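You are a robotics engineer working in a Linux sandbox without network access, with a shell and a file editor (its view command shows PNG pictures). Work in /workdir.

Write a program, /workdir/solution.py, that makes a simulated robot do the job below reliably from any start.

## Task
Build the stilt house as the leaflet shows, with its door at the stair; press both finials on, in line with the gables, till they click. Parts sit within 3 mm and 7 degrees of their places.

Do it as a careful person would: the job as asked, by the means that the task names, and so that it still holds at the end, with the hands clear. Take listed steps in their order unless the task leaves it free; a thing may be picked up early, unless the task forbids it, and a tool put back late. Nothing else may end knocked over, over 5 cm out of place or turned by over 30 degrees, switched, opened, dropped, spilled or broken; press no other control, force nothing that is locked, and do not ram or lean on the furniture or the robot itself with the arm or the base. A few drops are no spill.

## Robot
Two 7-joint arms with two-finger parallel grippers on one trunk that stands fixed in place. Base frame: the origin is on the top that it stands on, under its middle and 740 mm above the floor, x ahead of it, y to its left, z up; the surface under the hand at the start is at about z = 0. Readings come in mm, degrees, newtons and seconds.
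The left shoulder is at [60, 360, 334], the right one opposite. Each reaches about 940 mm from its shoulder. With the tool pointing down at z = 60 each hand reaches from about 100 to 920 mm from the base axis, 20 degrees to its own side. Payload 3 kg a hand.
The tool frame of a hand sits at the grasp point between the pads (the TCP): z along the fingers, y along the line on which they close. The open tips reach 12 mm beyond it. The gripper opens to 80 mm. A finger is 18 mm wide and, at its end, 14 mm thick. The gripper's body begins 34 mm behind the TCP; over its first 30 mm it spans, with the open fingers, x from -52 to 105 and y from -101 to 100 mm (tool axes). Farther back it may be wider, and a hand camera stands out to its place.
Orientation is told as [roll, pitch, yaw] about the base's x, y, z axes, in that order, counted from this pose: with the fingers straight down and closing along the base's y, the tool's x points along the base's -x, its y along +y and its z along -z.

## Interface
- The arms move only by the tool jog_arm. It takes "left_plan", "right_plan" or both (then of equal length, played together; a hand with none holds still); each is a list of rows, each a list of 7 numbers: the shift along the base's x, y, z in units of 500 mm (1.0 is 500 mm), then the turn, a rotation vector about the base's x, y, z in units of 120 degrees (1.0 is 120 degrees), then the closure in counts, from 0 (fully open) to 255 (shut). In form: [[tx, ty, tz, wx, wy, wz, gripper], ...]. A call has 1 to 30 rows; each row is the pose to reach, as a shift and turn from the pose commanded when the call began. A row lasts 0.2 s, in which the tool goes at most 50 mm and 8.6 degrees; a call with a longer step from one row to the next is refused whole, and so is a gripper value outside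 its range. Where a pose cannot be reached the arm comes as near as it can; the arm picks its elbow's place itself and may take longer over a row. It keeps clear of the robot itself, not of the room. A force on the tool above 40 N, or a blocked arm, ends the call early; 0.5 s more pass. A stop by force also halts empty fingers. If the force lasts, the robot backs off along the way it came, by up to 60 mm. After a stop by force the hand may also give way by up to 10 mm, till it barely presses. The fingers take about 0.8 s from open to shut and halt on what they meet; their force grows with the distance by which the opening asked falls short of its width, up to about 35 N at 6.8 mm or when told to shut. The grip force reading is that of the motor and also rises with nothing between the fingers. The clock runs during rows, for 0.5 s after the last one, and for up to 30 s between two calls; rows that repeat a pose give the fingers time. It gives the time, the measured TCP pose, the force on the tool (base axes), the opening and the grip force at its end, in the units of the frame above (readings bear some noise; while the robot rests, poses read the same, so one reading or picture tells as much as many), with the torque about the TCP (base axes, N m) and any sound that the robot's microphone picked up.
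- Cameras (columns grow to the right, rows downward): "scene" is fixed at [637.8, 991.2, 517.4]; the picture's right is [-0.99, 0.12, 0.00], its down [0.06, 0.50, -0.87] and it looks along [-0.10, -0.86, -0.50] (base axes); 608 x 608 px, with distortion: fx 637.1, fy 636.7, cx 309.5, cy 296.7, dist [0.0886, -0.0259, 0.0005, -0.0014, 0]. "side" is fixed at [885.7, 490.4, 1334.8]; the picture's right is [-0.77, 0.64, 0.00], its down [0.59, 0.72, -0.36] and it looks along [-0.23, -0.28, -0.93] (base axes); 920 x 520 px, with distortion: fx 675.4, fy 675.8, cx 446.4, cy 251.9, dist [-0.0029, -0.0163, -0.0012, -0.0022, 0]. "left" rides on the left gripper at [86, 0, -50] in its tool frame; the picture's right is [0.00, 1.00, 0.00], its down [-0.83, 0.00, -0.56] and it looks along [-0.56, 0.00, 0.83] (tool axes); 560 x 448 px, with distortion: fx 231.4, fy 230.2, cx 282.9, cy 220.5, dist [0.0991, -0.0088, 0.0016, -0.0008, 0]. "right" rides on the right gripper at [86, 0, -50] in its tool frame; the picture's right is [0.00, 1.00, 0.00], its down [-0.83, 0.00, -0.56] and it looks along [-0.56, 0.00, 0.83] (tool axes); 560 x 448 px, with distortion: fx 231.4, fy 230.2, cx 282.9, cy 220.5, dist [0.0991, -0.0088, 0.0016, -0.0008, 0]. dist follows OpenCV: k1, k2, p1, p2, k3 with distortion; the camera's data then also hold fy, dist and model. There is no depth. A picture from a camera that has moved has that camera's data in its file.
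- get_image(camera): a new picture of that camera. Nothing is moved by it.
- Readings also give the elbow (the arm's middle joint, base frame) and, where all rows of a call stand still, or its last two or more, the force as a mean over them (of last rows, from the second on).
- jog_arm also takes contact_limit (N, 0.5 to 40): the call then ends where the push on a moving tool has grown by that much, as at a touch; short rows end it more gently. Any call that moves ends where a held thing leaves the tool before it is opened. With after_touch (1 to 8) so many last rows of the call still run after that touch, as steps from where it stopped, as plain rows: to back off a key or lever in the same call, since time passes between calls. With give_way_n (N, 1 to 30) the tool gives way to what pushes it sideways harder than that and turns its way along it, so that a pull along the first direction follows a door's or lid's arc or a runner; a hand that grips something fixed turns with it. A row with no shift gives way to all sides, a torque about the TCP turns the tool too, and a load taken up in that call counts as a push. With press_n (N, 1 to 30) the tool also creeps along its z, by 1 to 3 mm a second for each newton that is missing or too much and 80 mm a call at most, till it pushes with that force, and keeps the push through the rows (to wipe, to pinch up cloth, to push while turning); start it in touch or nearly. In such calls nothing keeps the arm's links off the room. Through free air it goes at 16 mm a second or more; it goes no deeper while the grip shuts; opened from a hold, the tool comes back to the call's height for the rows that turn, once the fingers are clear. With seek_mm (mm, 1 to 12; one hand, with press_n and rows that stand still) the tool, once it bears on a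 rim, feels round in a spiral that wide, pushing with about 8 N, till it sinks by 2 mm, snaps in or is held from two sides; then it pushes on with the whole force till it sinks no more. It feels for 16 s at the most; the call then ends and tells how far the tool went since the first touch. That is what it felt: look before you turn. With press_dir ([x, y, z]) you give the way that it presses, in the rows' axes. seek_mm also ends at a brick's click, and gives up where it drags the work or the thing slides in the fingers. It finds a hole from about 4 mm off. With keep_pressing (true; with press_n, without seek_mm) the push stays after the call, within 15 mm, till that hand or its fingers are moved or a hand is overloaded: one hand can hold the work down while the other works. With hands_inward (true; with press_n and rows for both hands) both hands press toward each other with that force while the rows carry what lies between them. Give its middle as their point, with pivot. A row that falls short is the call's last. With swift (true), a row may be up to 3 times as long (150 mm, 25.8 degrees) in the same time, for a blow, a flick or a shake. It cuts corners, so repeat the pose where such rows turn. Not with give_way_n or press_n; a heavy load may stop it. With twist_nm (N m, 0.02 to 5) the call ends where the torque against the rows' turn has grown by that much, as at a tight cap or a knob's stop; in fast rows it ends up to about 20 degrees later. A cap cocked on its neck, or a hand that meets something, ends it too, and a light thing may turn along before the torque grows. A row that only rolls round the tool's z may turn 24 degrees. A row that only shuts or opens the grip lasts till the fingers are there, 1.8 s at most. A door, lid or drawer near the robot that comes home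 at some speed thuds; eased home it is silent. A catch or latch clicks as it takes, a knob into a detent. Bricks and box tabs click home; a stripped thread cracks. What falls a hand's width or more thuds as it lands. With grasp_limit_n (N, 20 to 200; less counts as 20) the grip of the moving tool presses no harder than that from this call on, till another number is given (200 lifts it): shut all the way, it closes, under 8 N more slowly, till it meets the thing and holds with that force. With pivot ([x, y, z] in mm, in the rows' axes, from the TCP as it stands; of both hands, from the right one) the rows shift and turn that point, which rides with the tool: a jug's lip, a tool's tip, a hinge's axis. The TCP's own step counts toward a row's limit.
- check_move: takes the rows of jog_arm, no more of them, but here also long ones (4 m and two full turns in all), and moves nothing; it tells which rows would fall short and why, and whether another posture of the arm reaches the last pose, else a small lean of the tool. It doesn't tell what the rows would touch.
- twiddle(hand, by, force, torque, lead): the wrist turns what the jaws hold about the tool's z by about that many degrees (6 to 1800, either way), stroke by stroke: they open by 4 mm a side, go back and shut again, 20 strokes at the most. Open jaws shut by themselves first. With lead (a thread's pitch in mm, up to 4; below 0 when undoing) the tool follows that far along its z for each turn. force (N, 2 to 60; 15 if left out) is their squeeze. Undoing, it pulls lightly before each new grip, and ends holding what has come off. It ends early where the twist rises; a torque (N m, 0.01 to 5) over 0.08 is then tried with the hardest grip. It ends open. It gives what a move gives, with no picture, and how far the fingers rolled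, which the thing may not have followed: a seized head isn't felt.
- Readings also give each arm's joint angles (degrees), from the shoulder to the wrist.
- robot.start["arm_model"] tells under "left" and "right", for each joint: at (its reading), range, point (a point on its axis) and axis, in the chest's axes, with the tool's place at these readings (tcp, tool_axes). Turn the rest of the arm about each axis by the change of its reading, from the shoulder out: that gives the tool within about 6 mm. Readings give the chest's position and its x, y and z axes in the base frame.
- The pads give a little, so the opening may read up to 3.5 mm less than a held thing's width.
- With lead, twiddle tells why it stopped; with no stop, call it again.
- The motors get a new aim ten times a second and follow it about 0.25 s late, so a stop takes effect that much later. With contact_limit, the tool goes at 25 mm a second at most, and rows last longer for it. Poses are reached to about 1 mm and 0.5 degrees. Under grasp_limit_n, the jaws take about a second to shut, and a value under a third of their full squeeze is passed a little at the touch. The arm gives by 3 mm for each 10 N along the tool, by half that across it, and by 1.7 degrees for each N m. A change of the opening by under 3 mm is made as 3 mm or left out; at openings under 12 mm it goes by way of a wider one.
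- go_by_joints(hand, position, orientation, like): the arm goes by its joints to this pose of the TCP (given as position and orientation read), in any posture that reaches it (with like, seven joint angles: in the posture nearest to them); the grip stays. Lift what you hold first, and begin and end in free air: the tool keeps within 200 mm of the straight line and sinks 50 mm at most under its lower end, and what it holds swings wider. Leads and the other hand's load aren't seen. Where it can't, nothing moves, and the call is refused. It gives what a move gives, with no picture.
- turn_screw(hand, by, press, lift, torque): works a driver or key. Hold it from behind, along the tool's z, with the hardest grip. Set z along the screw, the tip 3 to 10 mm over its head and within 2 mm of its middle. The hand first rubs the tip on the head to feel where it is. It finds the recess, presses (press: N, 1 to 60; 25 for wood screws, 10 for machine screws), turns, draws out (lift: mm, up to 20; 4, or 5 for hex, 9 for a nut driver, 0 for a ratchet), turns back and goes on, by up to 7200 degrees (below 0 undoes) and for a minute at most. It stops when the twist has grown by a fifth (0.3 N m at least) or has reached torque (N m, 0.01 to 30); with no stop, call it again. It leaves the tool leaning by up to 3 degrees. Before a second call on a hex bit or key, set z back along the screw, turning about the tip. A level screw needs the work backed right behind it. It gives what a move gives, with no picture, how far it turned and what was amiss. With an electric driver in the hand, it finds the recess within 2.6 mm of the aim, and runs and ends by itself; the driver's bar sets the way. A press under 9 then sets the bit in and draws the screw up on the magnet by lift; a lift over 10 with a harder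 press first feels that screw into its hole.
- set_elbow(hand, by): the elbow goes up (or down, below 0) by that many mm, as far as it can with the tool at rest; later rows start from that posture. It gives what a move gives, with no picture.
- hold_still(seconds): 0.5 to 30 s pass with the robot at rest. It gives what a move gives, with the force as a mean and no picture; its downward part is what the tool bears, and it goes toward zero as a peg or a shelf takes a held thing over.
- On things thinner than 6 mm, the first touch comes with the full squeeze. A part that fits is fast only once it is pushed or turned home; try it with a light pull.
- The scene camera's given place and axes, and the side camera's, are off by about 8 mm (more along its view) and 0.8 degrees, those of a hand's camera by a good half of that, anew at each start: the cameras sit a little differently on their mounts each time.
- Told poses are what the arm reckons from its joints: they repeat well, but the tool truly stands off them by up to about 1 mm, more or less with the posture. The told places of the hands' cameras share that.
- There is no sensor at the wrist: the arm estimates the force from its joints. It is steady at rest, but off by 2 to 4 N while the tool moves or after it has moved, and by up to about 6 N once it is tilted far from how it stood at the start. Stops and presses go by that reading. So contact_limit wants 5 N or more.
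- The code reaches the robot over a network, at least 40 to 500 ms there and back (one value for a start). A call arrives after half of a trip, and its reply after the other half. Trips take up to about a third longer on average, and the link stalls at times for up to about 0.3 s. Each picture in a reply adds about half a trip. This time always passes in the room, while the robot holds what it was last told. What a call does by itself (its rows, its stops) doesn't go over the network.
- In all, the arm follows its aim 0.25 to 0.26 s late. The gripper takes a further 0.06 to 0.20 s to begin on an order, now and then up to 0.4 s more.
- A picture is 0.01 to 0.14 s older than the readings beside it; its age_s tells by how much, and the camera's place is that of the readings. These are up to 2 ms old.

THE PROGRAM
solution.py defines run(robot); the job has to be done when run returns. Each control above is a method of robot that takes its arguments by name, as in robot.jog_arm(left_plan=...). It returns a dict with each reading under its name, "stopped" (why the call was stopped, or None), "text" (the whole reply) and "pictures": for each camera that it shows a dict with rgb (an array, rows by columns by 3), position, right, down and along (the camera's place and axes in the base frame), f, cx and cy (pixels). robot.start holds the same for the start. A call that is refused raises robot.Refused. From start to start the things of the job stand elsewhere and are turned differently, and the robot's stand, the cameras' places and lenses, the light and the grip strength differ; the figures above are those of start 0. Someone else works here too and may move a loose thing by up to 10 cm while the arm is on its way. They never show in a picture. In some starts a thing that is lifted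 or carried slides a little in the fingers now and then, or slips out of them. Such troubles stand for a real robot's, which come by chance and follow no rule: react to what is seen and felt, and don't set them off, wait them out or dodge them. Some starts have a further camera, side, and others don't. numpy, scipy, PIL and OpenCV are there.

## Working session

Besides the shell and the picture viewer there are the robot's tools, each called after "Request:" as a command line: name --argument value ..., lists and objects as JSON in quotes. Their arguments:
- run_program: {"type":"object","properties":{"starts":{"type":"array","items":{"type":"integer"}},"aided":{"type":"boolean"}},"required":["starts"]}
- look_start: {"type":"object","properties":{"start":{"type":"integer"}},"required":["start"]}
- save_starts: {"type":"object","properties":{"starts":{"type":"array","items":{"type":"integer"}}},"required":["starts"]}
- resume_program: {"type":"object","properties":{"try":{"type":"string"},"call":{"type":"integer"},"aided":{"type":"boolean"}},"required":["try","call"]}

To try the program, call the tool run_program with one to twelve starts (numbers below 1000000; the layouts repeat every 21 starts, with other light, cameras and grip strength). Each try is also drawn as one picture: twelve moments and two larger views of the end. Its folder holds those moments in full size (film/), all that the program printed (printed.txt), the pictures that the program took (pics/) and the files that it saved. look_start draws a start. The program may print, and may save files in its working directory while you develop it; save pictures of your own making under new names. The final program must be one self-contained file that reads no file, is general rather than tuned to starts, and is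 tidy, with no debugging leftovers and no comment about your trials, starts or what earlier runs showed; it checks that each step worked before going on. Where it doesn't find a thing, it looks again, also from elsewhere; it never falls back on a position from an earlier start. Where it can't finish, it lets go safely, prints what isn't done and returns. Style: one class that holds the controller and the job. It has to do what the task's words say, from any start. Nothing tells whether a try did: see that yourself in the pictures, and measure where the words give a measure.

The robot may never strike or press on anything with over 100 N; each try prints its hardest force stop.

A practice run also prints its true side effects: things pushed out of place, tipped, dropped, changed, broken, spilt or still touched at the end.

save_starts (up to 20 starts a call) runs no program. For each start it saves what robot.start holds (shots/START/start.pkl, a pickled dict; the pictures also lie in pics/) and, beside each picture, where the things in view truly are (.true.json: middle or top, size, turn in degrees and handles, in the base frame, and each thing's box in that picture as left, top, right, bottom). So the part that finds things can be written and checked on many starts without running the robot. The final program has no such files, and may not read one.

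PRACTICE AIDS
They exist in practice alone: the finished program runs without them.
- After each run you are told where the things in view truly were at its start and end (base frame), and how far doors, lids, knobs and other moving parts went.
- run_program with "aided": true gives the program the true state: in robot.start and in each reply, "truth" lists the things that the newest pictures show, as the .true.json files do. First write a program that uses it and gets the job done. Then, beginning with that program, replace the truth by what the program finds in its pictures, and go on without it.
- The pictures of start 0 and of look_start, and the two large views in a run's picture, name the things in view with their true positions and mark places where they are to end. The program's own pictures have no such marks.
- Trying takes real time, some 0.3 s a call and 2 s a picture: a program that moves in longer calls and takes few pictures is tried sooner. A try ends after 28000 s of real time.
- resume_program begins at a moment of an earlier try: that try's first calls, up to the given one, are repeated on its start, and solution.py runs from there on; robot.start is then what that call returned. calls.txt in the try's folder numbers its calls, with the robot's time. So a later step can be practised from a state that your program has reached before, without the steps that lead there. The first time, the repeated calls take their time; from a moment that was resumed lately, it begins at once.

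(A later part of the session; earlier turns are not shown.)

```bash
cd /workdir; cat src/p8_plan.py
```

```text
    # ------------------------------------------------------------------ choosing grips

    def grasps(self, shape):
        """The ways to hold a part: the tool's pose on it, the width and a cost for each.

        A small part may also be taken with the corners of the pads, by a hand that lies far over.
        """
        if shape.grasps is None:
            shape.grasps = []
            part = Record(kind="part", shape=shape, pose=np.eye(4))
            first, _, usual, _ = shape.pinches[0]
            for point, axis, width, backs, *surcharge in shape.pinches:
                pinch = self.pose(point)
                across = np.cross(axis, (1, 0, 0)) if axis[2] else (0, 0, -1)
                pinch[:3, :3] = np.transpose([np.cross(axis, across), axis, across])
                holds = [(angle, (0, 0, -back)) for angle in range(0, 360, 10) for back in backs]
                if shape.radius < 24:
                    holds += [(angle + 90 * k, (6.5, 0, -9.5)) for angle in (40, 45, 50) for k in range(4)]
                for (angle, offset), flip in itertools.product(holds, (0, 180)):
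                    tool = pinch @ self.pose(turn=(0, angle, 0)) @ self.spun(flip) @ self.pose(offset)
                    if all(self.box_gap(self.hand_boxes(width + slack), tool, [part], 3) > gap
                           for slack, gap in ((6, 1.8), (1, 0.3))):
                        cost = (3 * offset[0] - offset[2] + 0.3 * norm(np.subtract(point, first))
                                + 2 * abs(width - usual) + sum(surcharge))
                        shape.grasps.append(Record(tool=tool, width=width, cost=cost))
        return shape.grasps

    def over(self, tool, height):
        """A tool on its way up from a grip; if it closes aslant or lies low, it first backs out."""
        low = tool[2, 3] < 22.5 and tool[2, 2] > -0.8
        back = min(height, 70 if low else 30 if abs(tool[2, 1]) > 0.1 else 0)
        return self.raised(tool @ self.pose((0, 0, -back)), height - back)

    def room_at(self, thing, pose, grasp, slacks, least):
        """A cost for how tight and how blind it is to come down on a part at a pose, and the best opening."""
        tool, things = pose @ grasp.tool, self.standing(thing)
        part, best = self.changed(thing, pose=pose), (np.inf, None)
        for slack in slacks:
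            opening, gap = min(grasp.width + 2 * slack, self.FULL_OPENING), np.inf
            for passing in (self.over(tool, height) for height in (0, 12, 30, 60)):
                gap = min(gap, self.hand_gap(passing, opening, things, most=10))
                if gap < least:
                    break
                if self.box_gap(self.hand_boxes(opening), passing, [part], most=2) < 0.9 * least:
                    break
            else:
                best = min(best, (max(0, 9 - gap) ** 2 + 1.5 * (slacks[-1] - slack), opening))
            if gap < least:
                break
        cost, opening = best
        if opening:
            camera = self.carry(self.raised(tool, 12), self.CAMERA_PLACE)
            points = self.carry(self.raised(pose, 12), thing.shape.skin[:40, :3])
            cost += 300 * max(0, np.mean(self.free_share(camera, points, things) < 1) - 0.15)
        return cost, opening

    def has_headroom(self, thing, pose):
        """Whether a part at a pose is free to go straight up; holes and slots may hold it."""
        points = self.carry(pose, thing.shape.cloud.T[::4])
        middle = self.carry(pose, thing.shape.middle)
        points[:, :2] += 2.5 * self.unit(middle[:2] - points[:, :2])
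        return all(self.free_share(middle + (0, 0, 1e4), points + (0, 0, 3 if self.is_loose(other) else 15),
                                   [other]).min() > 1 for other in self.standing(thing))

    def is_loose(self, thing):
        return not thing.seat and thing.kind not in ("board", *self.FIXTURES)

    def has_porch(self, stance, things):
        """Whether an arm can leave a stance by some porch, and come back to it."""
        gap = functools.partial(self.gap_to_things, things=things)
        ways = (self.leg(stance, corners, gap) for corners in self.porches(stance))
        return any(way and self.keeps_to(way[-1], way[::-1]) for way in ways)

    def access(self, arm, thing, pose, grasp, opening):
        """An arm's stances at a part with this pose and clear above it, or None if it has none."""
        tool, things = pose @ grasp.tool, self.standing(thing)
        stance = self.stance(arm, tool, opening=opening, load=thing, grasp=inv(grasp.tool))
        if not stance:
            return None
        for rise in range(30, 200, 10):
            top = self.over(tool, rise)
            if min(self.hand_gap(top, opening, things + [self.changed(thing, pose=pose)]),
                   self.load_gap(thing.shape, top @ stance.grasp, things)) >= self.TRAVEL_GAP:
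                break
        way = self.follow(stance, self.line(tool, top))
        if (way and min(self.link_gap(each, things) for each in [stance] + way) >= self.TRAVEL_GAP
                and self.has_porch(way[-1], things)):
            return Record(low=stance, top=way[-1], rise=rise)
        return None

    def awkwardness(self, arm, tools, most_lean):
        """Costs for poses that grow with lean and turn, across the robot's middle, and with each vain try."""
        leans = self.lean(tools, (0, 0, -1))
        costs = (leans ** 1.5 / 8 + 0.02 * abs(self.twist(self.TOOL_DOWN, tools))
                 + 0.15 * np.maximum(0, -tools[..., 1, 3] * np.sign(arm.points[0, 1])))
        for vain in arm.vain:
            near = norm(tools[..., :2, 3] - vain[:2, 3], axis=-1) < 60
            costs += 30 * near * (norm((tools - vain)[..., :3, :3], axis=(-2, -1)) < 0.5)
        return np.where((leans < most_lean) & (self.least(self.hand_boxes(10), tools, 2) > -1), costs, np.inf)

    def holder(self, thing):
        return next((arm for arm in self.arms.values() if arm.load is thing), None)

    @staticmethod
    def once(known, key, method, *arguments):
        """What a method gives; it is worked out only the first time, and kept in known."""
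        if key not in known:
            known[key] = method(*arguments)
        return known[key]

    def options(self, thing, goals, arms, grasps, known, picking=False, dearest=np.inf):
        """Arms, grips and goals that leave room to set a part down, and if picking, to pick it up.

        They come by rising cost. Room is checked, and adds to the cost, only as they come up.
        """
        tools, queue = np.array([grasp.tool for grasp in grasps]), []
        for side, arm in enumerate(arms):
            costs = self.awkwardness(arm, np.array(goals)[:, None] @ tools, 95)
            costs += [grasp.cost for grasp in grasps]
            costs += self.awkwardness(arm, thing.pose @ tools, 65) if picking else 0
            queue += [(costs[index, k], side, index, k, None) for index, k in np.argwhere(costs < dearest)]
        heapq.heapify(queue)
        while queue and queue[0][0] < dearest:
            cost, side, index, k, ends = heapq.heappop(queue)
            arm, grasp = arms[side], grasps[k]
            if ends:
                yield Record(arm=arm, grasp=grasp, index=index, cost=cost, ends=ends)
                continue
            ends = []
            for pose, slacks in [(thing.pose, (4, 7, 10))] * picking + [(goals[index], (3, 5, 8))]:
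                if cost < dearest:
                    key = slacks, grasp.width, (pose @ grasp.tool + 0.013).round(1).tobytes()
                    tightness, opening = self.once(known, key, self.room_at, thing, pose, grasp, slacks,
                                                   0.5 if arm.load else 2)
                    cost += tightness
                    ends.append((key, pose, opening))
            if cost < dearest:
                heapq.heappush(queue, (cost, side, index, k, ends))

    def in_reach(self, thing, option, known):
        """Whether the arm gets to both ends of an option; its stances there are then added to it."""
        found = []
        for key, pose, opening in option.ends:
            found.append(self.once(known, (key, option.arm.name), self.access, option.arm, thing,
                                   pose, option.grasp, opening))
            if not found[-1]:
                return False
        option.pick, option.place = found[0], found[-1]
        return True

    def present_grasp(self, arm):
        return Record(tool=inv(arm.grasp), width=arm.width, cost=0)

    def plan_move(self, thing, goals, grasps=None, dearest=np.inf, known=None):
        """The cheapest way for one hand to bring a part to one of the goals, or None."""
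        holder, known = self.holder(thing), {} if known is None else known
        if holder:
            options = self.options(thing, goals, [holder], [self.present_grasp(holder)], known)
        elif self.has_headroom(thing, thing.pose) and self.has_headroom(thing, goals[0]):
            options = self.options(thing, goals, list(self.arms.values()),
                                   grasps or self.grasps(thing.shape), known, True, dearest)
        else:
            return None
        return next((option for option in options if self.in_reach(thing, option, known)), None)

    # ------------------------------------------------------------------ laying a part aside

    def free_spots(self, thing):
        """A few spots on the table with room about them for a part, the handiest first."""
        spots = np.mgrid[330:720:30, -300:600:30].reshape(2, -1).T.astype(float)
        spots = spots[(spots @ self.table[:, :2].T + self.table[:, 2]).max(axis=1) < 15]
        others = np.vstack([self.carry(each.pose, each.shape.cloud.T[::5])[:, :2]
                            for each in self.standing(thing)])
        room = cdist(spots, others).min(axis=1) - norm(thing.shape.half[:2])
        from_house = norm(spots - self.board.pose[:2, 3], axis=1) - thing.shape.radius
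        costs = (0.2 * abs(spots[:, 0] - 540) + 0.05 * abs(spots[:, 1] - 350)
                 - np.minimum(room, 80) - 0.7 * np.minimum(from_house, 290))
        best = []
        for spot in spots[room > 10][np.argsort(costs[room > 10])]:
            if len(best) < 3 and all(norm(spot - other) > 70 for other in best):
                best.append(spot)
        return best

    def lying_poses(self, thing, spot, rest):
        """A part on the table at a spot, with the same side up as in a rest and turned every way."""
        parts = [self.changed(thing, pose=self.spun(yaw) @ rest) for yaw in range(0, 360, 30)]
        return [self.moved(part.pose, (*(spot - self.middle(part)[:2]), -self.lowest(part))) for part in parts]

    @contextlib.contextmanager
    def supposing(self, things, pose):
        """Takes parts to lie at another pose for a while."""
        poses, loads = [thing.pose for thing in things], [arm.load for arm in self.arms.values()]
        for thing in things:
            thing.pose = pose
            if holder := self.holder(thing):
                holder.load = None
        yield
        for thing, start in zip(things, poses):
            thing.pose = start
        for arm, load in zip(self.arms.values(), loads):
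            arm.load = load

    def plan_aside(self, thing, rest, suits=lambda: True, height=0):
        """A move that lays a part in a rest at a free spot where it suits; or None."""
        known = {}
        for spot in self.free_spots(thing):
            poses = [self.raised(pose, height) for pose in self.lying_poses(thing, spot, rest)]
            while poses and (plan := self.plan_move(thing, poses, known=known)):
                plan.pose = poses.pop(plan.index)
                with self.supposing([thing], plan.pose):
                    if suits():
                        return plan
        return None

    # ------------------------------------------------------------------ from hand to hand

    def hands_fit(self, first, second, least=5):
        """Whether two hands can hold a part in these grips, and each come and go along its fingers."""
        boxes = [self.hand_boxes(min(grasp.width + self.PASSING_SLACK, self.FULL_OPENING))
                 for grasp in (first, second)]
        edges = [(each[:, :1] + self.CUBE_EDGES * (each[:, 1:] - each[:, :1])).reshape(-1, 3) for each in boxes]
        for backs in ((0, 0), (25, 0), (0, 25), (60, 0), (0, 60)):
            tools = [grasp.tool @ self.pose((0, 0, -back)) for grasp, back in zip((first, second), backs)]
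            for k in (0, 1):
                points = self.carry(inv(tools[k]) @ tools[1 - k], edges[1 - k])
                if self.box_distances(np.float32(boxes[k]), np.float32(points.T)).min() < least:
                    return False
        return True

    def meeting_poses(self, thing, options):
        """Poses of a part in the air, with each of two hands on its own side of it; the handiest first."""
        sides = [np.sign(option.arm.points[0, 1]) for option in options]
        across = sum(side * option.grasp.tool[:3, 2] for side, option in zip(sides, options))
        level = self.pose(turn=Rotation.align_vectors((0, -1, 0), across)[0].as_rotvec(degrees=True))
        poses = [self.pose(place, (0, 0, yaw)) @ self.pose(turn=(0, roll, 0)) @ level @ self.pose(-thing.shape.middle)
                 for place in ((560, -100, 250), (560, 100, 280), (600, 0, 330))
                 for yaw in (0, -25, 25) for roll in range(0, 360, 30)]
        costs = sum(self.awkwardness(option.arm, np.array(poses) @ option.grasp.tool, 110) for option in options)
        costs += self.random.uniform(0, 30, len(poses))
        return [poses[k] for k in np.argsort(costs)[:40] if costs[k] < np.inf]

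    def meeting(self, thing, options, pose):
        """For each of two arms its stance with the part at a pose, and backed away from it; or None."""
        things, stances = self.standing(thing), []
        for option in options:
            tool = pose @ option.grasp.tool
            near = self.stance(option.arm, tool, load=thing, grasp=inv(option.grasp.tool),
                               opening=min(option.grasp.width + self.PASSING_SLACK, self.FULL_OPENING))
            away = self.line(tool, tool @ self.pose((0, 0, -80 - thing.shape.radius)))
            way = near and self.follow(self.changed(near, load=None), away)
            if not way or min(self.gap_to_things(each, things) for each in [near] + way) < 20:
                return None
            stances.append(Record(near=near, away=way[-1]))
        for one, other in (stances, stances[::-1]):
            if (self.gap_between(one.near, other.away) < self.TRAVEL_GAP
                    or not self.has_porch(one.near, things) or not self.has_porch(one.away, things)):
                return None
        return stances

    def distinct(self, options, count):
        """The first so many options with another arm or another grip each."""
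        best = {}
        for option in itertools.takewhile(lambda _: len(best) < count, options):
            best.setdefault((option.arm.name, id(option.grasp)), option)
        return list(best.values())

    def plan_pass(self, thing, goals):
        """A way to bring a part to one of the goals by passing it from hand to hand, or None."""
        holder, grasps, known = self.holder(thing), self.grasps(thing.shape), {}
        arms = list(self.arms.values())
        if holder:
            firsts = [Record(arm=holder, grasp=self.present_grasp(holder), cost=0)]
        else:
            free = self.has_headroom(thing, thing.pose)
            firsts = self.distinct(self.options(thing, [thing.pose], arms, grasps, known), 200 * free)
        seconds = self.distinct(self.options(thing, goals, self.without(arms, [holder]), grasps, known),
                                400 * bool(firsts))
        pairs = [(first, second) for first in firsts for second in seconds if first.arm is not second.arm]
        pairs.sort(key=lambda pair: pair[0].cost + pair[1].cost
                   + 80 * pair[0].grasp.tool[:3, 2] @ pair[1].grasp.tool[:3, 2])
        usable = ((first, second) for first, second in pairs[:6000]
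                  if self.hands_fit(first.grasp, second.grasp) and self.in_reach(thing, second, known)
                  and (holder or self.in_reach(thing, first, known)))
        for pair in itertools.islice(usable, 25):
            for pose in self.meeting_poses(thing, pair):
                if stances := self.meeting(thing, pair, pose):
                    return Record(first=pair[0], second=pair[1], giving=stances[0], taking=stances[1])
        return None

    # ------------------------------------------------------------------ the watching hand

    def watch_worth(self, watcher, worker, thing):
        """How much a watching camera adds to what the working hand's own camera sees of a part."""
        view = self.imagined_view(watcher, worker)
        weights = self.visible_edges(view, thing, [thing] + self.standing())[3]
        rays = self.unit(np.array([self.camera(view)[:3, 3], self.carry(worker.tool, self.CAMERA_PLACE)])
                         - self.middle(thing))
        return weights.sum() * norm(np.cross(*rays)) / norm(self.camera(view)[:3, 3] - self.middle(thing))

    def post_watcher(self, thing, access, height, *others):
        """Takes the other hand to where it sees a part that is held that high over a low stance.

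        It keeps clear of the working arm's stances in that access and in the others.
        """
        worker = self.changed(access.low, tool=self.raised(access.low.tool, height))
        thing = self.changed(thing, pose=worker.tool @ worker.grasp)
        stances = [stance for each in (access, *others) for stance in (each.low, each.top)]
        watcher, posts = self.other(worker), []
        side = np.sign(watcher.points[0, 1])
        tools = [self.view_pose(self.middle(thing), distance, -side * heading, dip)
                 for heading in range(-10, 191, 20) for distance in (250, 300, 370, 450)
                 for dip in (12, 28, 42)]
        for stance in [watcher] + [self.stance(watcher, tool) for tool in tools]:
            if (stance and abs(stance.joints[4]) < 110 and min(self.gap_between(stance, each) for each in stances) > 30
                    and self.hand_gap(stance.tool, stance.opening, self.standing()) > 20
                    and self.link_gap(stance, self.standing()) > 20):
                tried = any(norm((stance.tool - vain)[:, 3]) < 130 for vain in watcher.vain[-2:])
                favour = 0.2 if tried else 1.5 if stance is watcher else 1
                posts.append((favour * self.watch_worth(stance, worker, thing), stance))
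        for _, stance in sorted(posts, key=lambda post: -post[0])[:8]:
            if self.try_travel(watcher, stance):
                return
        self.park(watcher)
```

```bash
cd /workdir; time dev/ff.sh | cut -c1-200
```

```text
0 32s 508s r21 p5 door r 0/0 c31 g8 v142/429; jar l 20/20 c32 g7 v164/65; stai l 50/50 c129 g4 v200/70; fini l 40/50 c93 v169/77; fini l 0/0 c2; fini l 20/20 c32 v240/44 ASIDE; fini l 20/70 c97 v212/8
1 31s 555s r30 p7 door r 0/0 c23 g8 v142/427; gabl l 0/0 c18 v115/216; jar l 20/20 c32 g7 v164/94; stai l 40/40 c140 g5 v186/97; fini l 40/50 c92 v172/80; fini l 0/0 c0; fini l 40/50 c93 v169/81; fini
2 24s 458s r19 p2 door r 0/0 c31 g8 v142/426; jar l 20/20 c37 g7 v151/33; stai l 30/30 c81 g4 v270/58; fini l 40/50 c92 v171/85; fini l 0/0 c2; fini l 40/50 c91 v171/83; fini l 0/0 c5
3 29s 503s r22 p6 wind l 0/0 c31 g6 v141/357; door l 0/0 c21 g8 v141/386; gabl l 0/0 c11 v115/253; gabl l 0/0 c11 v115/211; jar l 20/20 c34 g7 v164/82; stai l 40/40 c132 g4 v169/113; fini l 20/70 c99 
4 30s 518s r28 p3 wind l 10/10 c33 v120/395; door l 0/0 c27 g8 v141/441; gabl l 0/0 c20 v115/183; gabl l 0/0 c20 v115/205; jar l 40/40 c86 g5 v151/30; stai l 40/40 c108 g4 v168/92; fini l 20/70 c110 g
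5 28s 490s r23 p3 door r 0/0 c21 g8 v141/443; jar l 20/20 c34 g7 v164/79; stai l 30/30 c83 g4 v269/118; fini l 40/50 c94 v169/80; fini l 0/0 c1; fini l 40/50 c92 v172/79; fini l 0/0 c0
6 25s 474s r24 p3 door r 0/0 c29 g8 v142/442; jar l 20/20 c78 g2 v164/42; stai l 30/30 c81 g4 v269/59; fini l 40/50 c93 v169/77; fini l 0/0 c2; fini l 30/60 c103 g6 v177/82; fini l 0/0 c5
7 34s 555s r27 p8 wind l 10/10 c35 v120/414; door r 0/0 c25 g8 v145/431; gabl l 0/0 c19 v115/211; jar l 20/20 c35 g7 v164/60; stai l 30/30 c80 g4 v269/119; fini l 20/70 c97 v211/75; fini l 0/0 c1; fin
8 35s 543s r28 p5 door r 0/0 c28 g8 v141/438; gabl l 0/0 c19 v115/222; jar l 20/20 c33 g7 v164/61; stai l 30/30 c79 g4 v269/59; fini l 40/50 c90 v169/79; fini l 0/0 c1; fini l 30/30 c89 v207/34 ASIDE;
9 29s 507s r22 p7 door r 0/0 c25 g8 v141/389; gabl l 0/0 c18 v115/201; jar l 20/20 c36 g7 v164/81; stai l 30/30 c82 g4 v269/124; fini l 40/50 c93 g8 v169/78; fini l 0/0 c1; fini l 40/50 c91 v172/77; f
10 41s 618s r31 p7 wind l 10/10 c33 v120/409; door r 0/0 c26 g8 v104/385; jar l 20/20 c52 g5 v164/65; stai l 0/0 c1 v355/0 ASIDE; stai l 40/40 c107 g4 v169/95; fini l 10/10 c14 v249/52 ASIDE; fini l 2
11 31s 527s r23 p3 wind l 10/10 c33 v120/380; door r 0/0 c26 g8 v145/388; jar l 20/20 c33 g7 v164/72; stai l 10/10 c21 g8 v341/52 ASIDE; stai l 40/40 c107 g4 v169/101; fini l 20/70 c112 g5 v209/34; fi
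12 34s 556s r29 p6 door r 0/0 c28 g8 v140/392; gabl l 0/0 c18 v115/216; jar l 20/20 c31 g7 v164/103; stai l 40/40 c108 g4 v169/87; fini l 40/50 c91 v172/76; fini l 0/0 c0; fini l 10/10 c14 v249/48 ASI
13 36s 531s r24 p5 door r 0/0 c26 g8 v142/430; gabl l 0/0 c18 v115/218; jar l 20/20 c34 g7 v164/71; stai l 40/40 c104 g4 v168/115; fini l 40/50 c93 v169/80; fini l 0/0 c1; fini l 40/40 c141 g4 v200/47
14 26s 500s r23 p4 wind l 10/10 c33 v121/352; door l 0/0 c26 g8 v141/433; jar l 20/20 c52 g5 v164/54; stai l 40/40 c118 g4 v186/79; fini l 20/70 c100 g7 v210/62; fini l 0/0 c3; fini l 40/50 c92 v169/8
15 31s 513s r26 p6 wind l 10/10 c35 g8 v120/385; door r 0/0 c24 g8 v141/386; jar l 30/30 c68 g6 v142/70; stai l 40/40 c104 g4 v169/88; fini l 40/50 c91 g8 v169/83; fini l 0/0 c5; fini l 40/50 c92 v169
16 29s 525s r24 p2 door l 0/0 c27 g8 v141/424; jar l 30/30 c64 g5 v145/61; stai l 0/0 c71 v264/0 ASIDE; stai l 40/40 c107 g4 v168/41; fini l 40/50 c92 v169/77; fini l 0/0 c2; fini l 20/20 c38 g8 v111/
17 37s 525s r28 p3 door r 0/0 c29 g8 v104/436; jar l 20/20 c32 g7 v164/36; stai l 10/10 c23 g7 v341/97 ASIDE; stai l 40/40 c116 g5 v242/68; fini l 40/50 c92 v169/78; fini l 0/0 c3; fini l 10/80 c129 g
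18 45s 549s r23 p5 wind l 10/10 c35 g8 v121/378; door r 0/0 c24 g8 v145/388; jar l 20/20 c35 g7 v164/73; stai l 0/0 c1 v355/0 ASIDE; stai l 40/40 c107 g4 v169/100; fini l 20/70 c115 g5 v182/80; fini l
19 39s 543s r21 p8 wind l 10/10 c26 v120/402; door l 0/0 c19 g8 v141/446; gabl l 0/0 c12 v115/211; gabl l 0/0 c17 v109/254; jar l 20/20 c35 g7 v164/62; stai l 40/40 c107 g4 v168/94; fini l 40/50 c91 g
20 28s 533s r26 p7 door r 0/0 c25 g8 v141/425; gabl l 0/0 c19 v115/204; jar l 20/20 c35 g7 v163/78; stai l 40/40 c106 g4 v168/114; fini l 40/50 c92 v169/76; fini l 0/0 c1; fini l 40/50 c91 v172/74; fi
real	5m52.115s
user	11m15.449s
sys	0m1.182s
```

Request:
run_program --starts '[91,101,104,118,119,105,106,109,110,115,117,114]'

```text
start 91: the program ran to its end; ended at 753 s after 427 calls; force stops 0; side effects: none; picture: runs/027_start91/film.png
truly, at the start (base frame, mm): garden board middle [494.0, 94.0, 9.0], turned 63.0 degrees; stilt middle [592.0, -245.0, 42.0], turned 90.0 degrees; stilt middle [544.0, -245.0, 42.0], turned 90.0 degrees; stilt middle [496.0, -245.0, 42.0], turned 90.0 degrees; stilt middle [448.0, -245.0, 42.0], turned 90.0 degrees; house floor middle [645.0, 379.0, 18.0], turned -86.0 degrees; window wall middle [558.0, -110.0, 37.0], turned 90.0 degrees; door wall middle [613.0, -110.0, 37.0], turned 90.0 degrees; gable middle [503.0, -110.0, 58.0], turned 90.0 degrees; gable middle [448.0, -110.0, 58.0], turned 90.0 degrees; tiled stair middle [635.0, 511.0, 29.0], turned -115.0 degrees; model jar middle [667.0, 185.0, 17.0], turned -29.0 degrees; house roof middle [489.0, 322.0, 45.0], turned 92.0 degrees; crossed finial middle [511.0, 567.0, 8.0], turned -172.0 degrees; crossed finial middle [526.0, 475.0, 8.0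], turned -149.0 degrees; leaflet middle [205.0, 83.0, 133.0], turned 91.0 degrees
truly, at the end (base frame, mm): garden board middle [495.0, 94.0, 9.0], turned 62.0 degrees; stilt middle [436.0, 76.0, 42.0], turned 62.0 degrees; stilt middle [477.0, 153.0, 42.0], turned 62.0 degrees; stilt middle [473.0, 56.0, 42.0], turned -118.0 degrees; stilt middle [514.0, 134.0, 41.0], turned -118.0 degrees; house floor middle [475.0, 105.0, 84.0], turned 62.0 degrees; window wall middle [444.0, 121.0, 95.0], turned 62.0 degrees; door wall middle [507.0, 88.0, 95.0], turned 62.0 degrees; gable middle [448.0, 52.0, 116.0], turned -28.0 degrees; gable middle [504.0, 158.0, 116.0], turned 152.0 degrees; tiled stair middle [542.0, 69.0, 42.0], turned 62.0 degrees; model jar middle [572.0, 107.0, 30.0], turned -178.0 degrees; house roof middle [476.0, 105.0, 151.0], turned -118.0 degrees; crossed finial middle [502.0, 155.0, 205.0], turned 62.0 degrees; crossed finial middle [449.0, 54.0, 205.0], turned -118.0 degrees
END clock 752 cpu 104 real 1141 calls 427
MISHAPS [] OPEN []

start 101: the program ran to its end; ended at 702 s after 424 calls; force stops 0; side effects: none; picture: runs/027_start101/film.png
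truly, at the start (base frame, mm): garden board middle [620.0, 81.0, 9.0], turned 165.0 degrees; stilt middle [592.0, -245.0, 42.0], turned 90.0 degrees; stilt middle [544.0, -245.0, 42.0], turned 90.0 degrees; stilt middle [496.0, -245.0, 42.0], turned 90.0 degrees; stilt middle [448.0, -245.0, 42.0], turned 90.0 degrees; house floor middle [616.0, 313.0, 18.0], turned -168.0 degrees; window wall middle [558.0, -110.0, 37.0], turned 90.0 degrees; door wall middle [613.0, -110.0, 37.0], turned 90.0 degrees; gable middle [503.0, -110.0, 58.0], turned 90.0 degrees; gable middle [448.0, -110.0, 58.0], turned 90.0 degrees; tiled stair middle [420.0, 472.0, 29.0], turned -97.0 degrees; model jar middle [527.0, 510.0, 17.0], turned 175.0 degrees; house roof middle [433.0, 312.0, 45.0], turned -61.0 degrees; crossed finial middle [588.0, 428.0, 8.0], turned 48.0 degrees; crossed finial middle [429.0, 118.0, 8.0], turned -87.0 degrees
truly, at the end (base frame, mm): garden board middle [621.0, 82.0, 9.0], turned 164.0 degrees; stilt middle [651.0, 27.0, 42.0], turned 75.0 degrees; stilt middle [566.0, 51.0, 42.0], turned -106.0 degrees; stilt middle [662.0, 67.0, 42.0], turned 164.0 degrees; stilt middle [578.0, 92.0, 42.0], turned 164.0 degrees; house floor middle [615.0, 60.0, 84.0], turned 164.0 degrees; window wall middle [605.0, 25.0, 95.0], turned 164.0 degrees; door wall middle [624.0, 94.0, 95.0], turned -16.0 degrees; gable middle [672.0, 43.0, 116.0], turned 74.0 degrees; gable middle [557.0, 76.0, 116.0], turned 74.0 degrees; tiled stair middle [636.0, 133.0, 42.0], turned 164.0 degrees; model jar middle [593.0, 155.0, 30.0], turned 85.0 degrees; house roof middle [615.0, 59.0, 151.0], turned -16.0 degrees; crossed finial middle [670.0, 44.0, 205.0], turned -16.0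 degrees; crossed finial middle [561.0, 75.0, 205.0], turned 165.0 degrees
END clock 702 cpu 101 real 1087 calls 424
MISHAPS [] OPEN []

start 104: the program ran to its end; ended at 797 s after 435 calls; force stops 0; side effects: none; picture: runs/027_start104/film.png
truly, at the start (base frame, mm): garden board middle [557.0, 94.0, 9.0], turned 80.0 degrees; stilt middle [592.0, -245.0, 42.0], turned 90.0 degrees; stilt middle [544.0, -245.0, 42.0], turned 90.0 degrees; stilt middle [496.0, -245.0, 42.0], turned 90.0 degrees; stilt middle [448.0, -245.0, 42.0], turned 90.0 degrees; house floor middle [646.0, 300.0, 18.0], turned 27.0 degrees; window wall middle [558.0, -110.0, 37.0], turned 90.0 degrees; door wall middle [613.0, -110.0, 37.0], turned 90.0 degrees; gable middle [503.0, -110.0, 58.0], turned 90.0 degrees; gable middle [448.0, -110.0, 58.0], turned 90.0 degrees; tiled stair middle [671.0, 521.0, 29.0], turned -2.0 degrees; model jar middle [367.0, 478.0, 17.0], turned -84.0 degrees; house roof middle [469.0, 336.0, 45.0], turned 86.0 degrees; crossed finial middle [519.0, 512.0, 8.0], turned 58.0 degrees; crossed finial middle [633.0, 435.0, 8.0], turned -29.0 degrees; leaflet middle [242.0, 156.0, 133.0], turned 86.0 degrees
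truly, at the end (base frame, mm): garden board middle [558.0, 94.0, 9.0], turned 81.0 degrees; stilt middle [508.0, 58.0, 42.0], turned 80.0 degrees; stilt middle [522.0, 145.0, 41.0], turned 81.0 degrees; stilt middle [549.0, 51.0, 41.0], turned -99.0 degrees; stilt middle [564.0, 138.0, 42.0], turned -99.0 degrees; house floor middle [536.0, 98.0, 84.0], turned -100.0 degrees; window wall middle [501.0, 104.0, 95.0], turned 80.0 degrees; door wall middle [571.0, 92.0, 95.0], turned 80.0 degrees; gable middle [526.0, 39.0, 116.0], turned -10.0 degrees; gable middle [546.0, 157.0, 116.0], turned 170.0 degrees; tiled stair middle [612.0, 86.0, 42.0], turned 81.0 degrees; model jar middle [627.0, 130.0, 30.0], turned 167.0 degrees; house roof middle [536.0, 98.0, 151.0], turned -100.0 degrees; crossed finial middle [546.0, 155.0, 205.0], turned 81.0 degrees; crossed finial middle [527.0, 42.0, 205.0], turned -100.0 degrees; leaflet middle [242.0, 156.0, 133.0], turned 86.0 degrees
Trying again: the stair is not where it was.
END clock 796 cpu 101 real 1159 calls 435
MISHAPS [('stair', 1)] OPEN []

start 118: the program ran to its end; ended at 415 s after 240 calls; force stops 0; side effects: hut gable1 is still touched; picture: runs/027_start118/film.png
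truly, at the start (base frame, mm): garden board middle [511.0, 95.0, 9.0], turned 88.0 degrees; stilt middle [592.0, -245.0, 42.0], turned 90.0 degrees; stilt middle [544.0, -245.0, 42.0], turned 90.0 degrees; stilt middle [496.0, -245.0, 42.0], turned 90.0 degrees; stilt middle [448.0, -245.0, 42.0], turned 90.0 degrees; house floor middle [664.0, 320.0, 18.0], turned 142.0 degrees; window wall middle [558.0, -110.0, 37.0], turned 90.0 degrees; door wall middle [613.0, -110.0, 37.0], turned 90.0 degrees; gable middle [503.0, -110.0, 58.0], turned 90.0 degrees; gable middle [448.0, -110.0, 58.0], turned 90.0 degrees; tiled stair middle [691.0, 532.0, 29.0], turned 42.0 degrees; model jar middle [392.0, 469.0, 17.0], turned 106.0 degrees; house roof middle [472.0, 334.0, 45.0], turned -133.0 degrees; crossed finial middle [249.0, 334.0, 8.0], turned 151.0 degrees; crossed finial middle [447.0, 477.0, 8.0], turned 53.0 degrees; leaflet middle [237.0, 69.0, 133.0], turned 91.0 degrees
truly, at the end (base frame, mm): garden board middle [512.0, 95.0, 9.0], turned 88.0 degrees; stilt middle [466.0, 53.0, 42.0], turned 88.0 degrees; stilt middle [470.0, 141.0, 42.0], turned 88.0 degrees; stilt middle [508.0, 52.0, 42.0], turned -93.0 degrees; stilt middle [512.0, 139.0, 42.0], turned -92.0 degrees; house floor middle [489.0, 96.0, 84.0], turned 88.0 degrees; window wall middle [454.0, 97.0, 95.0], turned 88.0 degrees; door wall middle [525.0, 95.0, 95.0], turned 88.0 degrees; gable middle [487.0, 36.0, 116.0], turned -2.0 degrees; gable middle [478.0, 440.0, 304.0], turned 180.0 degrees; tiled stair middle [691.0, 532.0, 29.0], turned 42.0 degrees; model jar middle [392.0, 469.0, 17.0], turned 106.0 degrees; house roof middle [472.0, 334.0, 45.0], turned -133.0 degrees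; crossed finial middle [249.0, 334.0, 8.0], turned 151.0 degrees; crossed finial middle [447.0, 477.0, 8.0], turned 53.0 degrees
Trying again: the gable has slid too far in the fingers.
Trying again: there is no room for the gable.
Trying again: there is no room for the gable.
Trying again: there is no room for the gable.
Trying again: there is no room for the gable.
Trying again: there is no room for the gable.
Trying again: there is no room for the gable.
Not done, since there is no room for the gable. Not in place: gable, jar, stair, roof, finial, finial.
END clock 414 cpu 72 real 694 calls 240
MISHAPS [('gable', 8)] OPEN ['gable', 'jar', 'stair', 'roof', 'finial', 'finial']

start 119: the program ran to its end; ended at 763 s after 414 calls; force stops 0; side effects: none; picture: runs/027_start119/film.png
truly, at the start (base frame, mm): garden board middle [634.0, 82.0, 9.0], turned 3.0 degrees; stilt middle [592.0, -245.0, 42.0], turned 90.0 degrees; stilt middle [544.0, -245.0, 42.0], turned 90.0 degrees; stilt middle [496.0, -245.0, 42.0], turned 90.0 degrees; stilt middle [448.0, -245.0, 42.0], turned 90.0 degrees; house floor middle [630.0, 421.0, 18.0], turned 31.0 degrees; window wall middle [558.0, -110.0, 37.0], turned 90.0 degrees; door wall middle [613.0, -110.0, 37.0], turned 90.0 degrees; gable middle [503.0, -110.0, 58.0], turned 90.0 degrees; gable middle [448.0, -110.0, 58.0], turned 90.0 degrees; tiled stair middle [286.0, 453.0, 29.0], turned 15.0 degrees; model jar middle [632.0, 225.0, 17.0], turned -90.0 degrees; house roof middle [460.0, 315.0, 45.0], turned 87.0 degrees; crossed finial middle [486.0, 136.0, 8.0], turned 171.0 degrees; crossed finial middle [302.0, 376.0, 8.0], turned 39.0 degrees
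truly, at the end (base frame, mm): garden board middle [634.0, 83.0, 9.0], turned 3.0 degrees; stilt middle [587.0, 124.0, 42.0], turned -86.0 degrees; stilt middle [675.0, 130.0, 42.0], turned -87.0 degrees; stilt middle [590.0, 82.0, 42.0], turned 3.0 degrees; stilt middle [678.0, 88.0, 42.0], turned -177.0 degrees; house floor middle [633.0, 106.0, 84.0], turned 3.0 degrees; window wall middle [631.0, 141.0, 95.0], turned -177.0 degrees; door wall middle [635.0, 70.0, 95.0], turned -177.0 degrees; gable middle [573.0, 102.0, 116.0], turned 93.0 degrees; gable middle [692.0, 109.0, 116.0], turned 93.0 degrees; tiled stair middle [638.0, 30.0, 42.0], turned 4.0 degrees; model jar middle [685.0, 24.0, 30.0], turned 104.0 degrees; house roof middle [633.0, 106.0, 151.0], turned 3.0 degrees; crossed finial middle [576.0, 102.0, 205.0], turned -176.0 degrees; crossed finial middle [690.0, 109.0, 205.0], turned 4.0 degrees
END clock 763 cpu 100 real 1135 calls 414
MISHAPS [] OPEN []

start 105: the program ran to its end; ended at 689 s after 398 calls; force stops 0; side effects: none; picture: runs/027_start105/film.png
truly, at the start (base frame, mm): garden board middle [557.0, 97.0, 9.0], turned -162.0 degrees; stilt middle [592.0, -245.0, 42.0], turned 90.0 degrees; stilt middle [544.0, -245.0, 42.0], turned 90.0 degrees; stilt middle [496.0, -245.0, 42.0], turned 90.0 degrees; stilt middle [448.0, -245.0, 42.0], turned 90.0 degrees; house floor middle [618.0, 347.0, 18.0], turned 59.0 degrees; window wall middle [558.0, -110.0, 37.0], turned 90.0 degrees; door wall middle [613.0, -110.0, 37.0], turned 90.0 degrees; gable middle [503.0, -110.0, 58.0], turned 90.0 degrees; gable middle [448.0, -110.0, 58.0], turned 90.0 degrees; tiled stair middle [703.0, 481.0,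 29.0], turned 53.0 degrees; model jar middle [622.0, 570.0, 17.0], turned -62.0 degrees; house roof middle [447.0, 314.0, 45.0], turned 90.0 degrees; crossed finial middle [426.0, 436.0, 8.0], turned -115.0 degrees; crossed finial middle [316.0, 353.0, 8.0], turned 172.0 degrees; leaflet middle [224.0, 53.0, 133.0], turned 102.0 degrees
truly, at the end (base frame, mm): garden board middle [557.0, 97.0, 9.0], turned -162.0 degrees; stilt middle [613.0, 69.0, 42.0], turned 109.0 degrees; stilt middle [529.0, 42.0, 42.0], turned 108.0 degrees; stilt middle [599.0, 109.0, 42.0], turned 18.0 degrees; stilt middle [516.0, 81.0, 42.0], turned 18.0 degrees; house floor middle [565.0, 75.0, 84.0], turned 19.0 degrees; window wall middle [576.0, 42.0, 95.0], turned -161.0 degrees; door wall middle [554.0, 109.0, 95.0], turned 19.0 degrees; gable middle [490.0, -5.0, 21.0], turned -110.0 degrees; gable middle [448.0, -110.0, 58.0], turned 90.0 degrees; tiled stair middle [703.0, 481.0, 29.0], turned 53.0 degrees; model jar middle [622.0, 570.0, 17.0], turned -62.0 degrees; house roof middle [447.0, 314.0, 45.0], turned 90.0 degrees; crossed finial middle [426.0, 436.0, 8.0], turned -115.0 degrees; crossed finial middle [316.0, 353.0, 8.0], turned 172.0 degrees
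Trying again: the window wall has left the fingers.
Trying again: the door wall is not where it was.
Trying again: the door wall is not where it was.
Trying again: the window wall has left the fingers.
Trying again: the window wall has left the fingers.
Trying again: the door wall is not where it was.
Trying again: the gable has left the fingers.
Trying again: the gable cannot be gripped.
Not done, since the gable cannot be gripped. Not in place: gable, gable, jar, stair, roof, finial, finial.
END clock 689 cpu 110 real 902 calls 398
MISHAPS [('window wall', 5), ('door wall', 1), ('gable', 9)] OPEN ['gable', 'gable', 'jar', 'stair', 'roof', 'finial', 'finial']

start 106: the program ran to its end; ended at 772 s after 433 calls; force stops 0; side effects: none; picture: runs/027_start106/film.png
truly, at the start (base frame, mm): garden board middle [519.0, 75.0, 9.0], turned -91.0 degrees; stilt middle [592.0, -245.0, 42.0], turned 90.0 degrees; stilt middle [544.0, -245.0, 42.0], turned 90.0 degrees; stilt middle [496.0, -245.0, 42.0], turned 90.0 degrees; stilt middle [448.0, -245.0, 42.0], turned 90.0 degrees; house floor middle [644.0, 275.0, 18.0], turned -1.0 degrees; window wall middle [558.0, -110.0, 37.0], turned 90.0 degrees; door wall middle [613.0, -110.0, 37.0], turned 90.0 degrees; gable middle [503.0, -110.0, 58.0], turned 90.0 degrees; gable middle [448.0, -110.0, 58.0], turned 90.0 degrees; tiled stair middle [446.0, 569.0, 29.0], turned 52.0 degrees; model jar middle [324.0, 386.0, 17.0], turned -50.0 degrees; house roof middle [464.0, 355.0, 45.0], turned 79.0 degrees; crossed finial middle [638.0, 508.0, 8.0], turned 103.0 degrees; crossed finial middle [324.0, 461.0, 8.0], turned -37.0 degrees
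truly, at the end (base frame, mm): garden board middle [520.0, 76.0, 9.0], turned -91.0 degrees; stilt middle [564.0, 119.0, 41.0], turned 89.0 degrees; stilt middle [563.0, 31.0, 42.0], turned 90.0 degrees; stilt middle [522.0, 120.0, 42.0], turned 89.0 degrees; stilt middle [521.0, 31.0, 41.0], turned 90.0 degrees; house floor middle [543.0, 75.0, 84.0], turned -91.0 degrees; window wall middle [578.0, 75.0, 95.0], turned 89.0 degrees; door wall middle [507.0, 76.0, 95.0], turned 90.0 degrees; gable middle [544.0, 135.0, 116.0], turned 179.0 degrees; gable middle [542.0, 16.0, 116.0], turned -1.0 degrees; tiled stair middle [466.0, 77.0, 42.0], turned -90.0 degrees; model jar middle [457.0, 30.0, 30.0], turned -7.0 degrees; house roof middle [543.0, 75.0, 151.0], turned -91.0 degrees; crossed finial middle [544.0, 132.0, 205.0], turned 90.0 degrees; crossed finial middle [542.0, 18.0, 205.0], turned -91.0 degrees
Trying again: the stair has slid too far in the fingers.
END clock 772 cpu 122 real 1165 calls 433
MISHAPS [('stair', 1)] OPEN []

start 109: the program ran to its end; ended at 813 s after 407 calls; force stops 0; side effects: none; picture: runs/027_start109/film.png
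truly, at the start (base frame, mm): garden board middle [577.0, 110.0, 9.0], turned -11.0 degrees; stilt middle [592.0, -245.0, 42.0], turned 90.0 degrees; stilt middle [544.0, -245.0, 42.0], turned 90.0 degrees; stilt middle [496.0, -245.0, 42.0], turned 90.0 degrees; stilt middle [448.0, -245.0, 42.0], turned 90.0 degrees; house floor middle [611.0, 331.0, 18.0], turned 85.0 degrees; window wall middle [558.0, -110.0, 37.0], turned 90.0 degrees; door wall middle [613.0, -110.0, 37.0], turned 90.0 degrees; gable middle [503.0, -110.0, 58.0], turned 90.0 degrees; gable middle [448.0, -110.0, 58.0], turned 90.0 degrees; tiled stair middle [572.0, 469.0, 29.0], turned -18.0 degrees; model jar middle [709.0, 332.0, 17.0], turned -131.0 degrees; house roof middle [410.0, 343.0, 45.0], turned 175.0 degrees; crossed finial middle [701.0, 388.0, 8.0], turned 153.0 degrees; crossed finial middle [513.0, 588.0, 8.0], turned -95.0 degrees; leaflet middle [216.0, 4.0, 133.0], turned 105.0 degrees
truly, at the end (base frame, mm): garden board middle [578.0, 111.0, 9.0], turned -11.0 degrees; stilt middle [543.0, 162.0, 42.0], turned 79.0 degrees; stilt middle [630.0, 145.0, 42.0], turned -101.0 degrees; stilt middle [535.0, 121.0, 42.0], turned 169.0 degrees; stilt middle [622.0, 104.0, 41.0], turned 169.0 degrees; house floor middle [583.0, 133.0, 84.0], turned -11.0 degrees; window wall middle [589.0, 167.0, 95.0], turned 169.0 degrees; door wall middle [576.0, 98.0, 95.0], turned 169.0 degrees; gable middle [524.0, 144.0, 116.0], turned -101.0 degrees; gable middle [641.0, 121.0, 116.0], turned -101.0 degrees; tiled stair middle [568.0, 58.0, 42.0], turned -11.0 degrees; model jar middle [612.0, 41.0, 30.0], turned 122.0 degrees; house roof middle [583.0, 132.0, 151.0], turned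 169.0 degrees; crossed finial middle [527.0, 143.0, 205.0], turned 169.0 degrees; crossed finial middle [639.0, 122.0, 205.0], turned -11.0 degrees
END clock 813 cpu 97 real 1174 calls 407
MISHAPS [] OPEN []

start 110: the program ran to its end; ended at 760 s after 411 calls; force stops 0; side effects: none; picture: runs/027_start110/film.png
truly, at the start (base frame, mm): garden board middle [531.0, 60.0, 9.0], turned 90.0 degrees; stilt middle [592.0, -245.0, 42.0], turned 90.0 degrees; stilt middle [544.0, -245.0, 42.0], turned 90.0 degrees; stilt middle [496.0, -245.0, 42.0], turned 90.0 degrees; stilt middle [448.0, -245.0, 42.0], turned 90.0 degrees; house floor middle [653.0, 346.0, 18.0], turned 79.0 degrees; window wall middle [558.0, -110.0, 37.0], turned 90.0 degrees; door wall middle [613.0, -110.0, 37.0], turned 90.0 degrees; gable middle [503.0, -110.0, 58.0], turned 90.0 degrees; gable middle [448.0, -110.0, 58.0], turned 90.0 degrees; tiled stair middle [500.0, 511.0, 29.0], turned -151.0 degrees; model jar middle [711.0, 218.0, 17.0], turned -113.0 degrees; house roof middle [455.0, 342.0, 45.0], turned -44.0 degrees; crossed finial middle [325.0, 384.0, 8.0], turned 99.0 degrees; crossed finial middle [631.0, 493.0, 8.0], turned -87.0 degrees; leaflet middle [198.0, 64.0, 133.0], turned 100.0 degrees
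truly, at the end (base frame, mm): garden board middle [531.0, 61.0, 9.0], turned 90.0 degrees; stilt middle [487.0, 17.0, 41.0], turned 90.0 degrees; stilt middle [487.0, 105.0, 42.0], turned 90.0 degrees; stilt middle [529.0, 17.0, 42.0], turned 90.0 degrees; stilt middle [529.0, 105.0, 41.0], turned -90.0 degrees; house floor middle [508.0, 61.0, 84.0], turned -89.0 degrees; window wall middle [472.0, 60.0, 95.0], turned 90.0 degrees; door wall middle [543.0, 61.0, 95.0], turned 90.0 degrees; gable middle [508.0, 1.0, 116.0], turned 1.0 degrees; gable middle [507.0, 121.0, 116.0], turned 1.0 degrees; tiled stair middle [584.0, 61.0, 42.0], turned 90.0 degrees; model jar middle [593.0, 108.0, 30.0], turned 96.0 degrees; house roof middle [508.0, 62.0, 151.0], turned -89.0 degrees; crossed finial middle [507.0, 119.0, 205.0], turned 90.0 degrees; crossed finial middle [508.0, 5.0, 205.0], turned -89.0 degrees
END clock 760 cpu 96 real 1135 calls 411
MISHAPS [] OPEN []

start 115: the program ran to its end; ended at 972 s after 508 calls; force stops 0; side effects: none; picture: runs/027_start115/film.png
truly, at the start (base frame, mm): garden board middle [504.0, 81.0, 9.0], turned -6.0 degrees; stilt middle [542.0, -245.0, 42.0], turned 90.0 degrees; stilt middle [494.0, -245.0, 42.0], turned 90.0 degrees; stilt middle [446.0, -245.0, 42.0], turned 90.0 degrees; stilt middle [398.0, -245.0, 42.0], turned 90.0 degrees; house floor middle [618.0, 364.0, 18.0], turned -66.0 degrees; window wall middle [508.0, -110.0, 37.0], turned 90.0 degrees; door wall middle [563.0, -110.0, 37.0], turned 90.0 degrees; gable middle [453.0, -110.0, 58.0], turned 90.0 degrees; gable middle [398.0, -110.0, 58.0], turned 90.0 degrees; tiled stair middle [514.0, 526.0, 29.0], turned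 -100.0 degrees; model jar middle [304.0, 561.0, 17.0], turned 26.0 degrees; house roof middle [436.0, 314.0, 45.0], turned 90.0 degrees; crossed finial middle [250.0, 318.0, 8.0], turned 12.0 degrees; crossed finial middle [339.0, 406.0, 8.0], turned 176.0 degrees; leaflet middle [230.0, 62.0, 133.0], turned 94.0 degrees
truly, at the end (base frame, mm): garden board middle [504.0, 81.0, 9.0], turned -6.0 degrees; stilt middle [465.0, 130.0, 42.0], turned 84.0 degrees; stilt middle [552.0, 120.0, 41.0], turned -96.0 degrees; stilt middle [460.0, 88.0, 42.0], turned 174.0 degrees; stilt middle [548.0, 78.0, 42.0], turned 174.0 degrees; house floor middle [507.0, 104.0, 84.0], turned -6.0 degrees; window wall middle [511.0, 139.0, 95.0], turned 174.0 degrees; door wall middle [503.0, 69.0, 95.0], turned -6.0 degrees; gable middle [448.0, 111.0, 116.0], turned 84.0 degrees; gable middle [566.0, 98.0, 116.0], turned 84.0 degrees; tiled stair middle [498.0, 28.0, 42.0], turned -6.0 degrees; model jar middle [544.0, 14.0, 30.0], turned -176.0 degrees; house roof middle [508.0, 104.0, 151.0], turned 174.0 degrees; crossed finial middle [564.0, 98.0, 205.0], turned -7.0 degrees; crossed finial middle [451.0, 111.0, 205.0], turned 174.0 degrees
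Trying again: the stair has left the fingers.
Trying again: the finial is not where it was.
END clock 972 cpu 124 real 1325 calls 508
MISHAPS [('stair', 1), ('finial', 1)] OPEN []

start 117: the program ran to its end; ended at 891 s after 441 calls; force stops 0; side effects: none; picture: runs/027_start117/film.png
truly, at the start (base frame, mm): garden board middle [561.0, 109.0, 9.0], turned -83.0 degrees; stilt middle [592.0, -245.0, 42.0], turned 90.0 degrees; stilt middle [544.0, -245.0, 42.0], turned 90.0 degrees; stilt middle [496.0, -245.0, 42.0], turned 90.0 degrees; stilt middle [448.0, -245.0, 42.0], turned 90.0 degrees; house floor middle [649.0, 366.0, 18.0], turned -20.0 degrees; window wall middle [558.0, -110.0, 37.0], turned 90.0 degrees; door wall middle [613.0, -110.0, 37.0], turned 90.0 degrees; gable middle [503.0, -110.0, 58.0], turned 90.0 degrees; gable middle [448.0, -110.0, 58.0], turned 90.0 degrees; tiled stair middle [673.0, 577.0, 29.0], turned -141.0 degrees; model jar middle [547.0, 532.0, 17.0], turned -144.0 degrees; house roof middle [464.0, 315.0, 45.0], turned 89.0 degrees; crossed finial middle [260.0, 480.0, 8.0], turned -63.0 degrees; crossed finial middle [329.0, 377.0, 8.0], turned -157.0 degrees; leaflet middle [207.0, 30.0, 133.0], turned 97.0 degrees
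truly, at the end (base frame, mm): garden board middle [560.0, 110.0, 9.0], turned -83.0 degrees; stilt middle [599.0, 159.0, 42.0], turned 97.0 degrees; stilt middle [609.0, 71.0, 41.0], turned -83.0 degrees; stilt middle [557.0, 154.0, 42.0], turned 97.0 degrees; stilt middle [568.0, 66.0, 42.0], turned 97.0 degrees; house floor middle [584.0, 113.0, 84.0], turned -83.0 degrees; window wall middle [619.0, 117.0, 95.0], turned 97.0 degrees; door wall middle [548.0, 109.0, 95.0], turned 97.0 degrees; gable middle [577.0, 172.0, 116.0], turned -173.0 degrees; gable middle [591.0, 54.0, 116.0], turned 7.0 degrees; tiled stair middle [507.0, 103.0, 42.0], turned -83.0 degrees; model jar middle [504.0, 56.0, 30.0], turned -136.0 degrees; house roof middle [584.0, 112.0, 151.0], turned -83.0 degrees; crossed finial middle [577.0, 169.0, 205.0], turned 98.0 degrees; crossed finial middle [591.0, 56.0, 205.0], turned -83.0 degrees
END clock 891 cpu 109 real 1272 calls 441
MISHAPS [] OPEN []

start 114: the program ran to its end; ended at 741 s after 405 calls; force stops 0; side effects: none; picture: runs/027_start114/film.png
truly, at the start (base frame, mm): garden board middle [598.0, 88.0, 9.0], turned 96.0 degrees; stilt middle [592.0, -245.0, 42.0], turned 90.0 degrees; stilt middle [544.0, -245.0, 42.0], turned 90.0 degrees; stilt middle [496.0, -245.0, 42.0], turned 90.0 degrees; stilt middle [448.0, -245.0, 42.0], turned 90.0 degrees; house floor middle [610.0, 314.0, 18.0], turned 100.0 degrees; window wall middle [558.0, -110.0, 37.0], turned 90.0 degrees; door wall middle [613.0, -110.0, 37.0], turned 90.0 degrees; gable middle [503.0, -110.0, 58.0], turned 90.0 degrees; gable middle [448.0, -110.0, 58.0], turned 90.0 degrees; tiled stair middle [636.0, 434.0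, 29.0], turned -66.0 degrees; model jar middle [432.0, 256.0, 17.0], turned -46.0 degrees; house roof middle [401.0, 414.0, 45.0], turned 176.0 degrees; crossed finial middle [558.0, 496.0, 8.0], turned -91.0 degrees; crossed finial middle [519.0, 399.0, 8.0], turned 92.0 degrees; leaflet middle [220.0, 77.0, 133.0], turned 77.0 degrees
truly, at the end (base frame, mm): garden board middle [599.0, 89.0, 9.0], turned 96.0 degrees; stilt middle [560.0, 41.0, 42.0], turned 97.0 degrees; stilt middle [551.0, 128.0, 42.0], turned -84.0 degrees; stilt middle [602.0, 45.0, 42.0], turned -84.0 degrees; stilt middle [592.0, 133.0, 42.0], turned -84.0 degrees; house floor middle [577.0, 87.0, 84.0], turned 96.0 degrees; window wall middle [541.0, 83.0, 95.0], turned 96.0 degrees; door wall middle [612.0, 91.0, 95.0], turned 96.0 degrees; gable middle [583.0, 27.0, 116.0], turned 6.0 degrees; gable middle [570.0, 146.0, 116.0], turned -174.0 degrees; tiled stair middle [653.0, 95.0, 42.0], turned 96.0 degrees; model jar middle [655.0, 143.0, 30.0], turned -62.0 degrees; house roof middle [577.0, 87.0, 151.0], turned 96.0 degrees; crossed finial middle [583.0, 30.0, 205.0], turned 96.0 degrees; crossed finial middle [571.0, 144.0, 205.0], turned 96.0 degrees
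END clock 741 cpu 98 real 1081 calls 405
MISHAPS [] OPEN []
```

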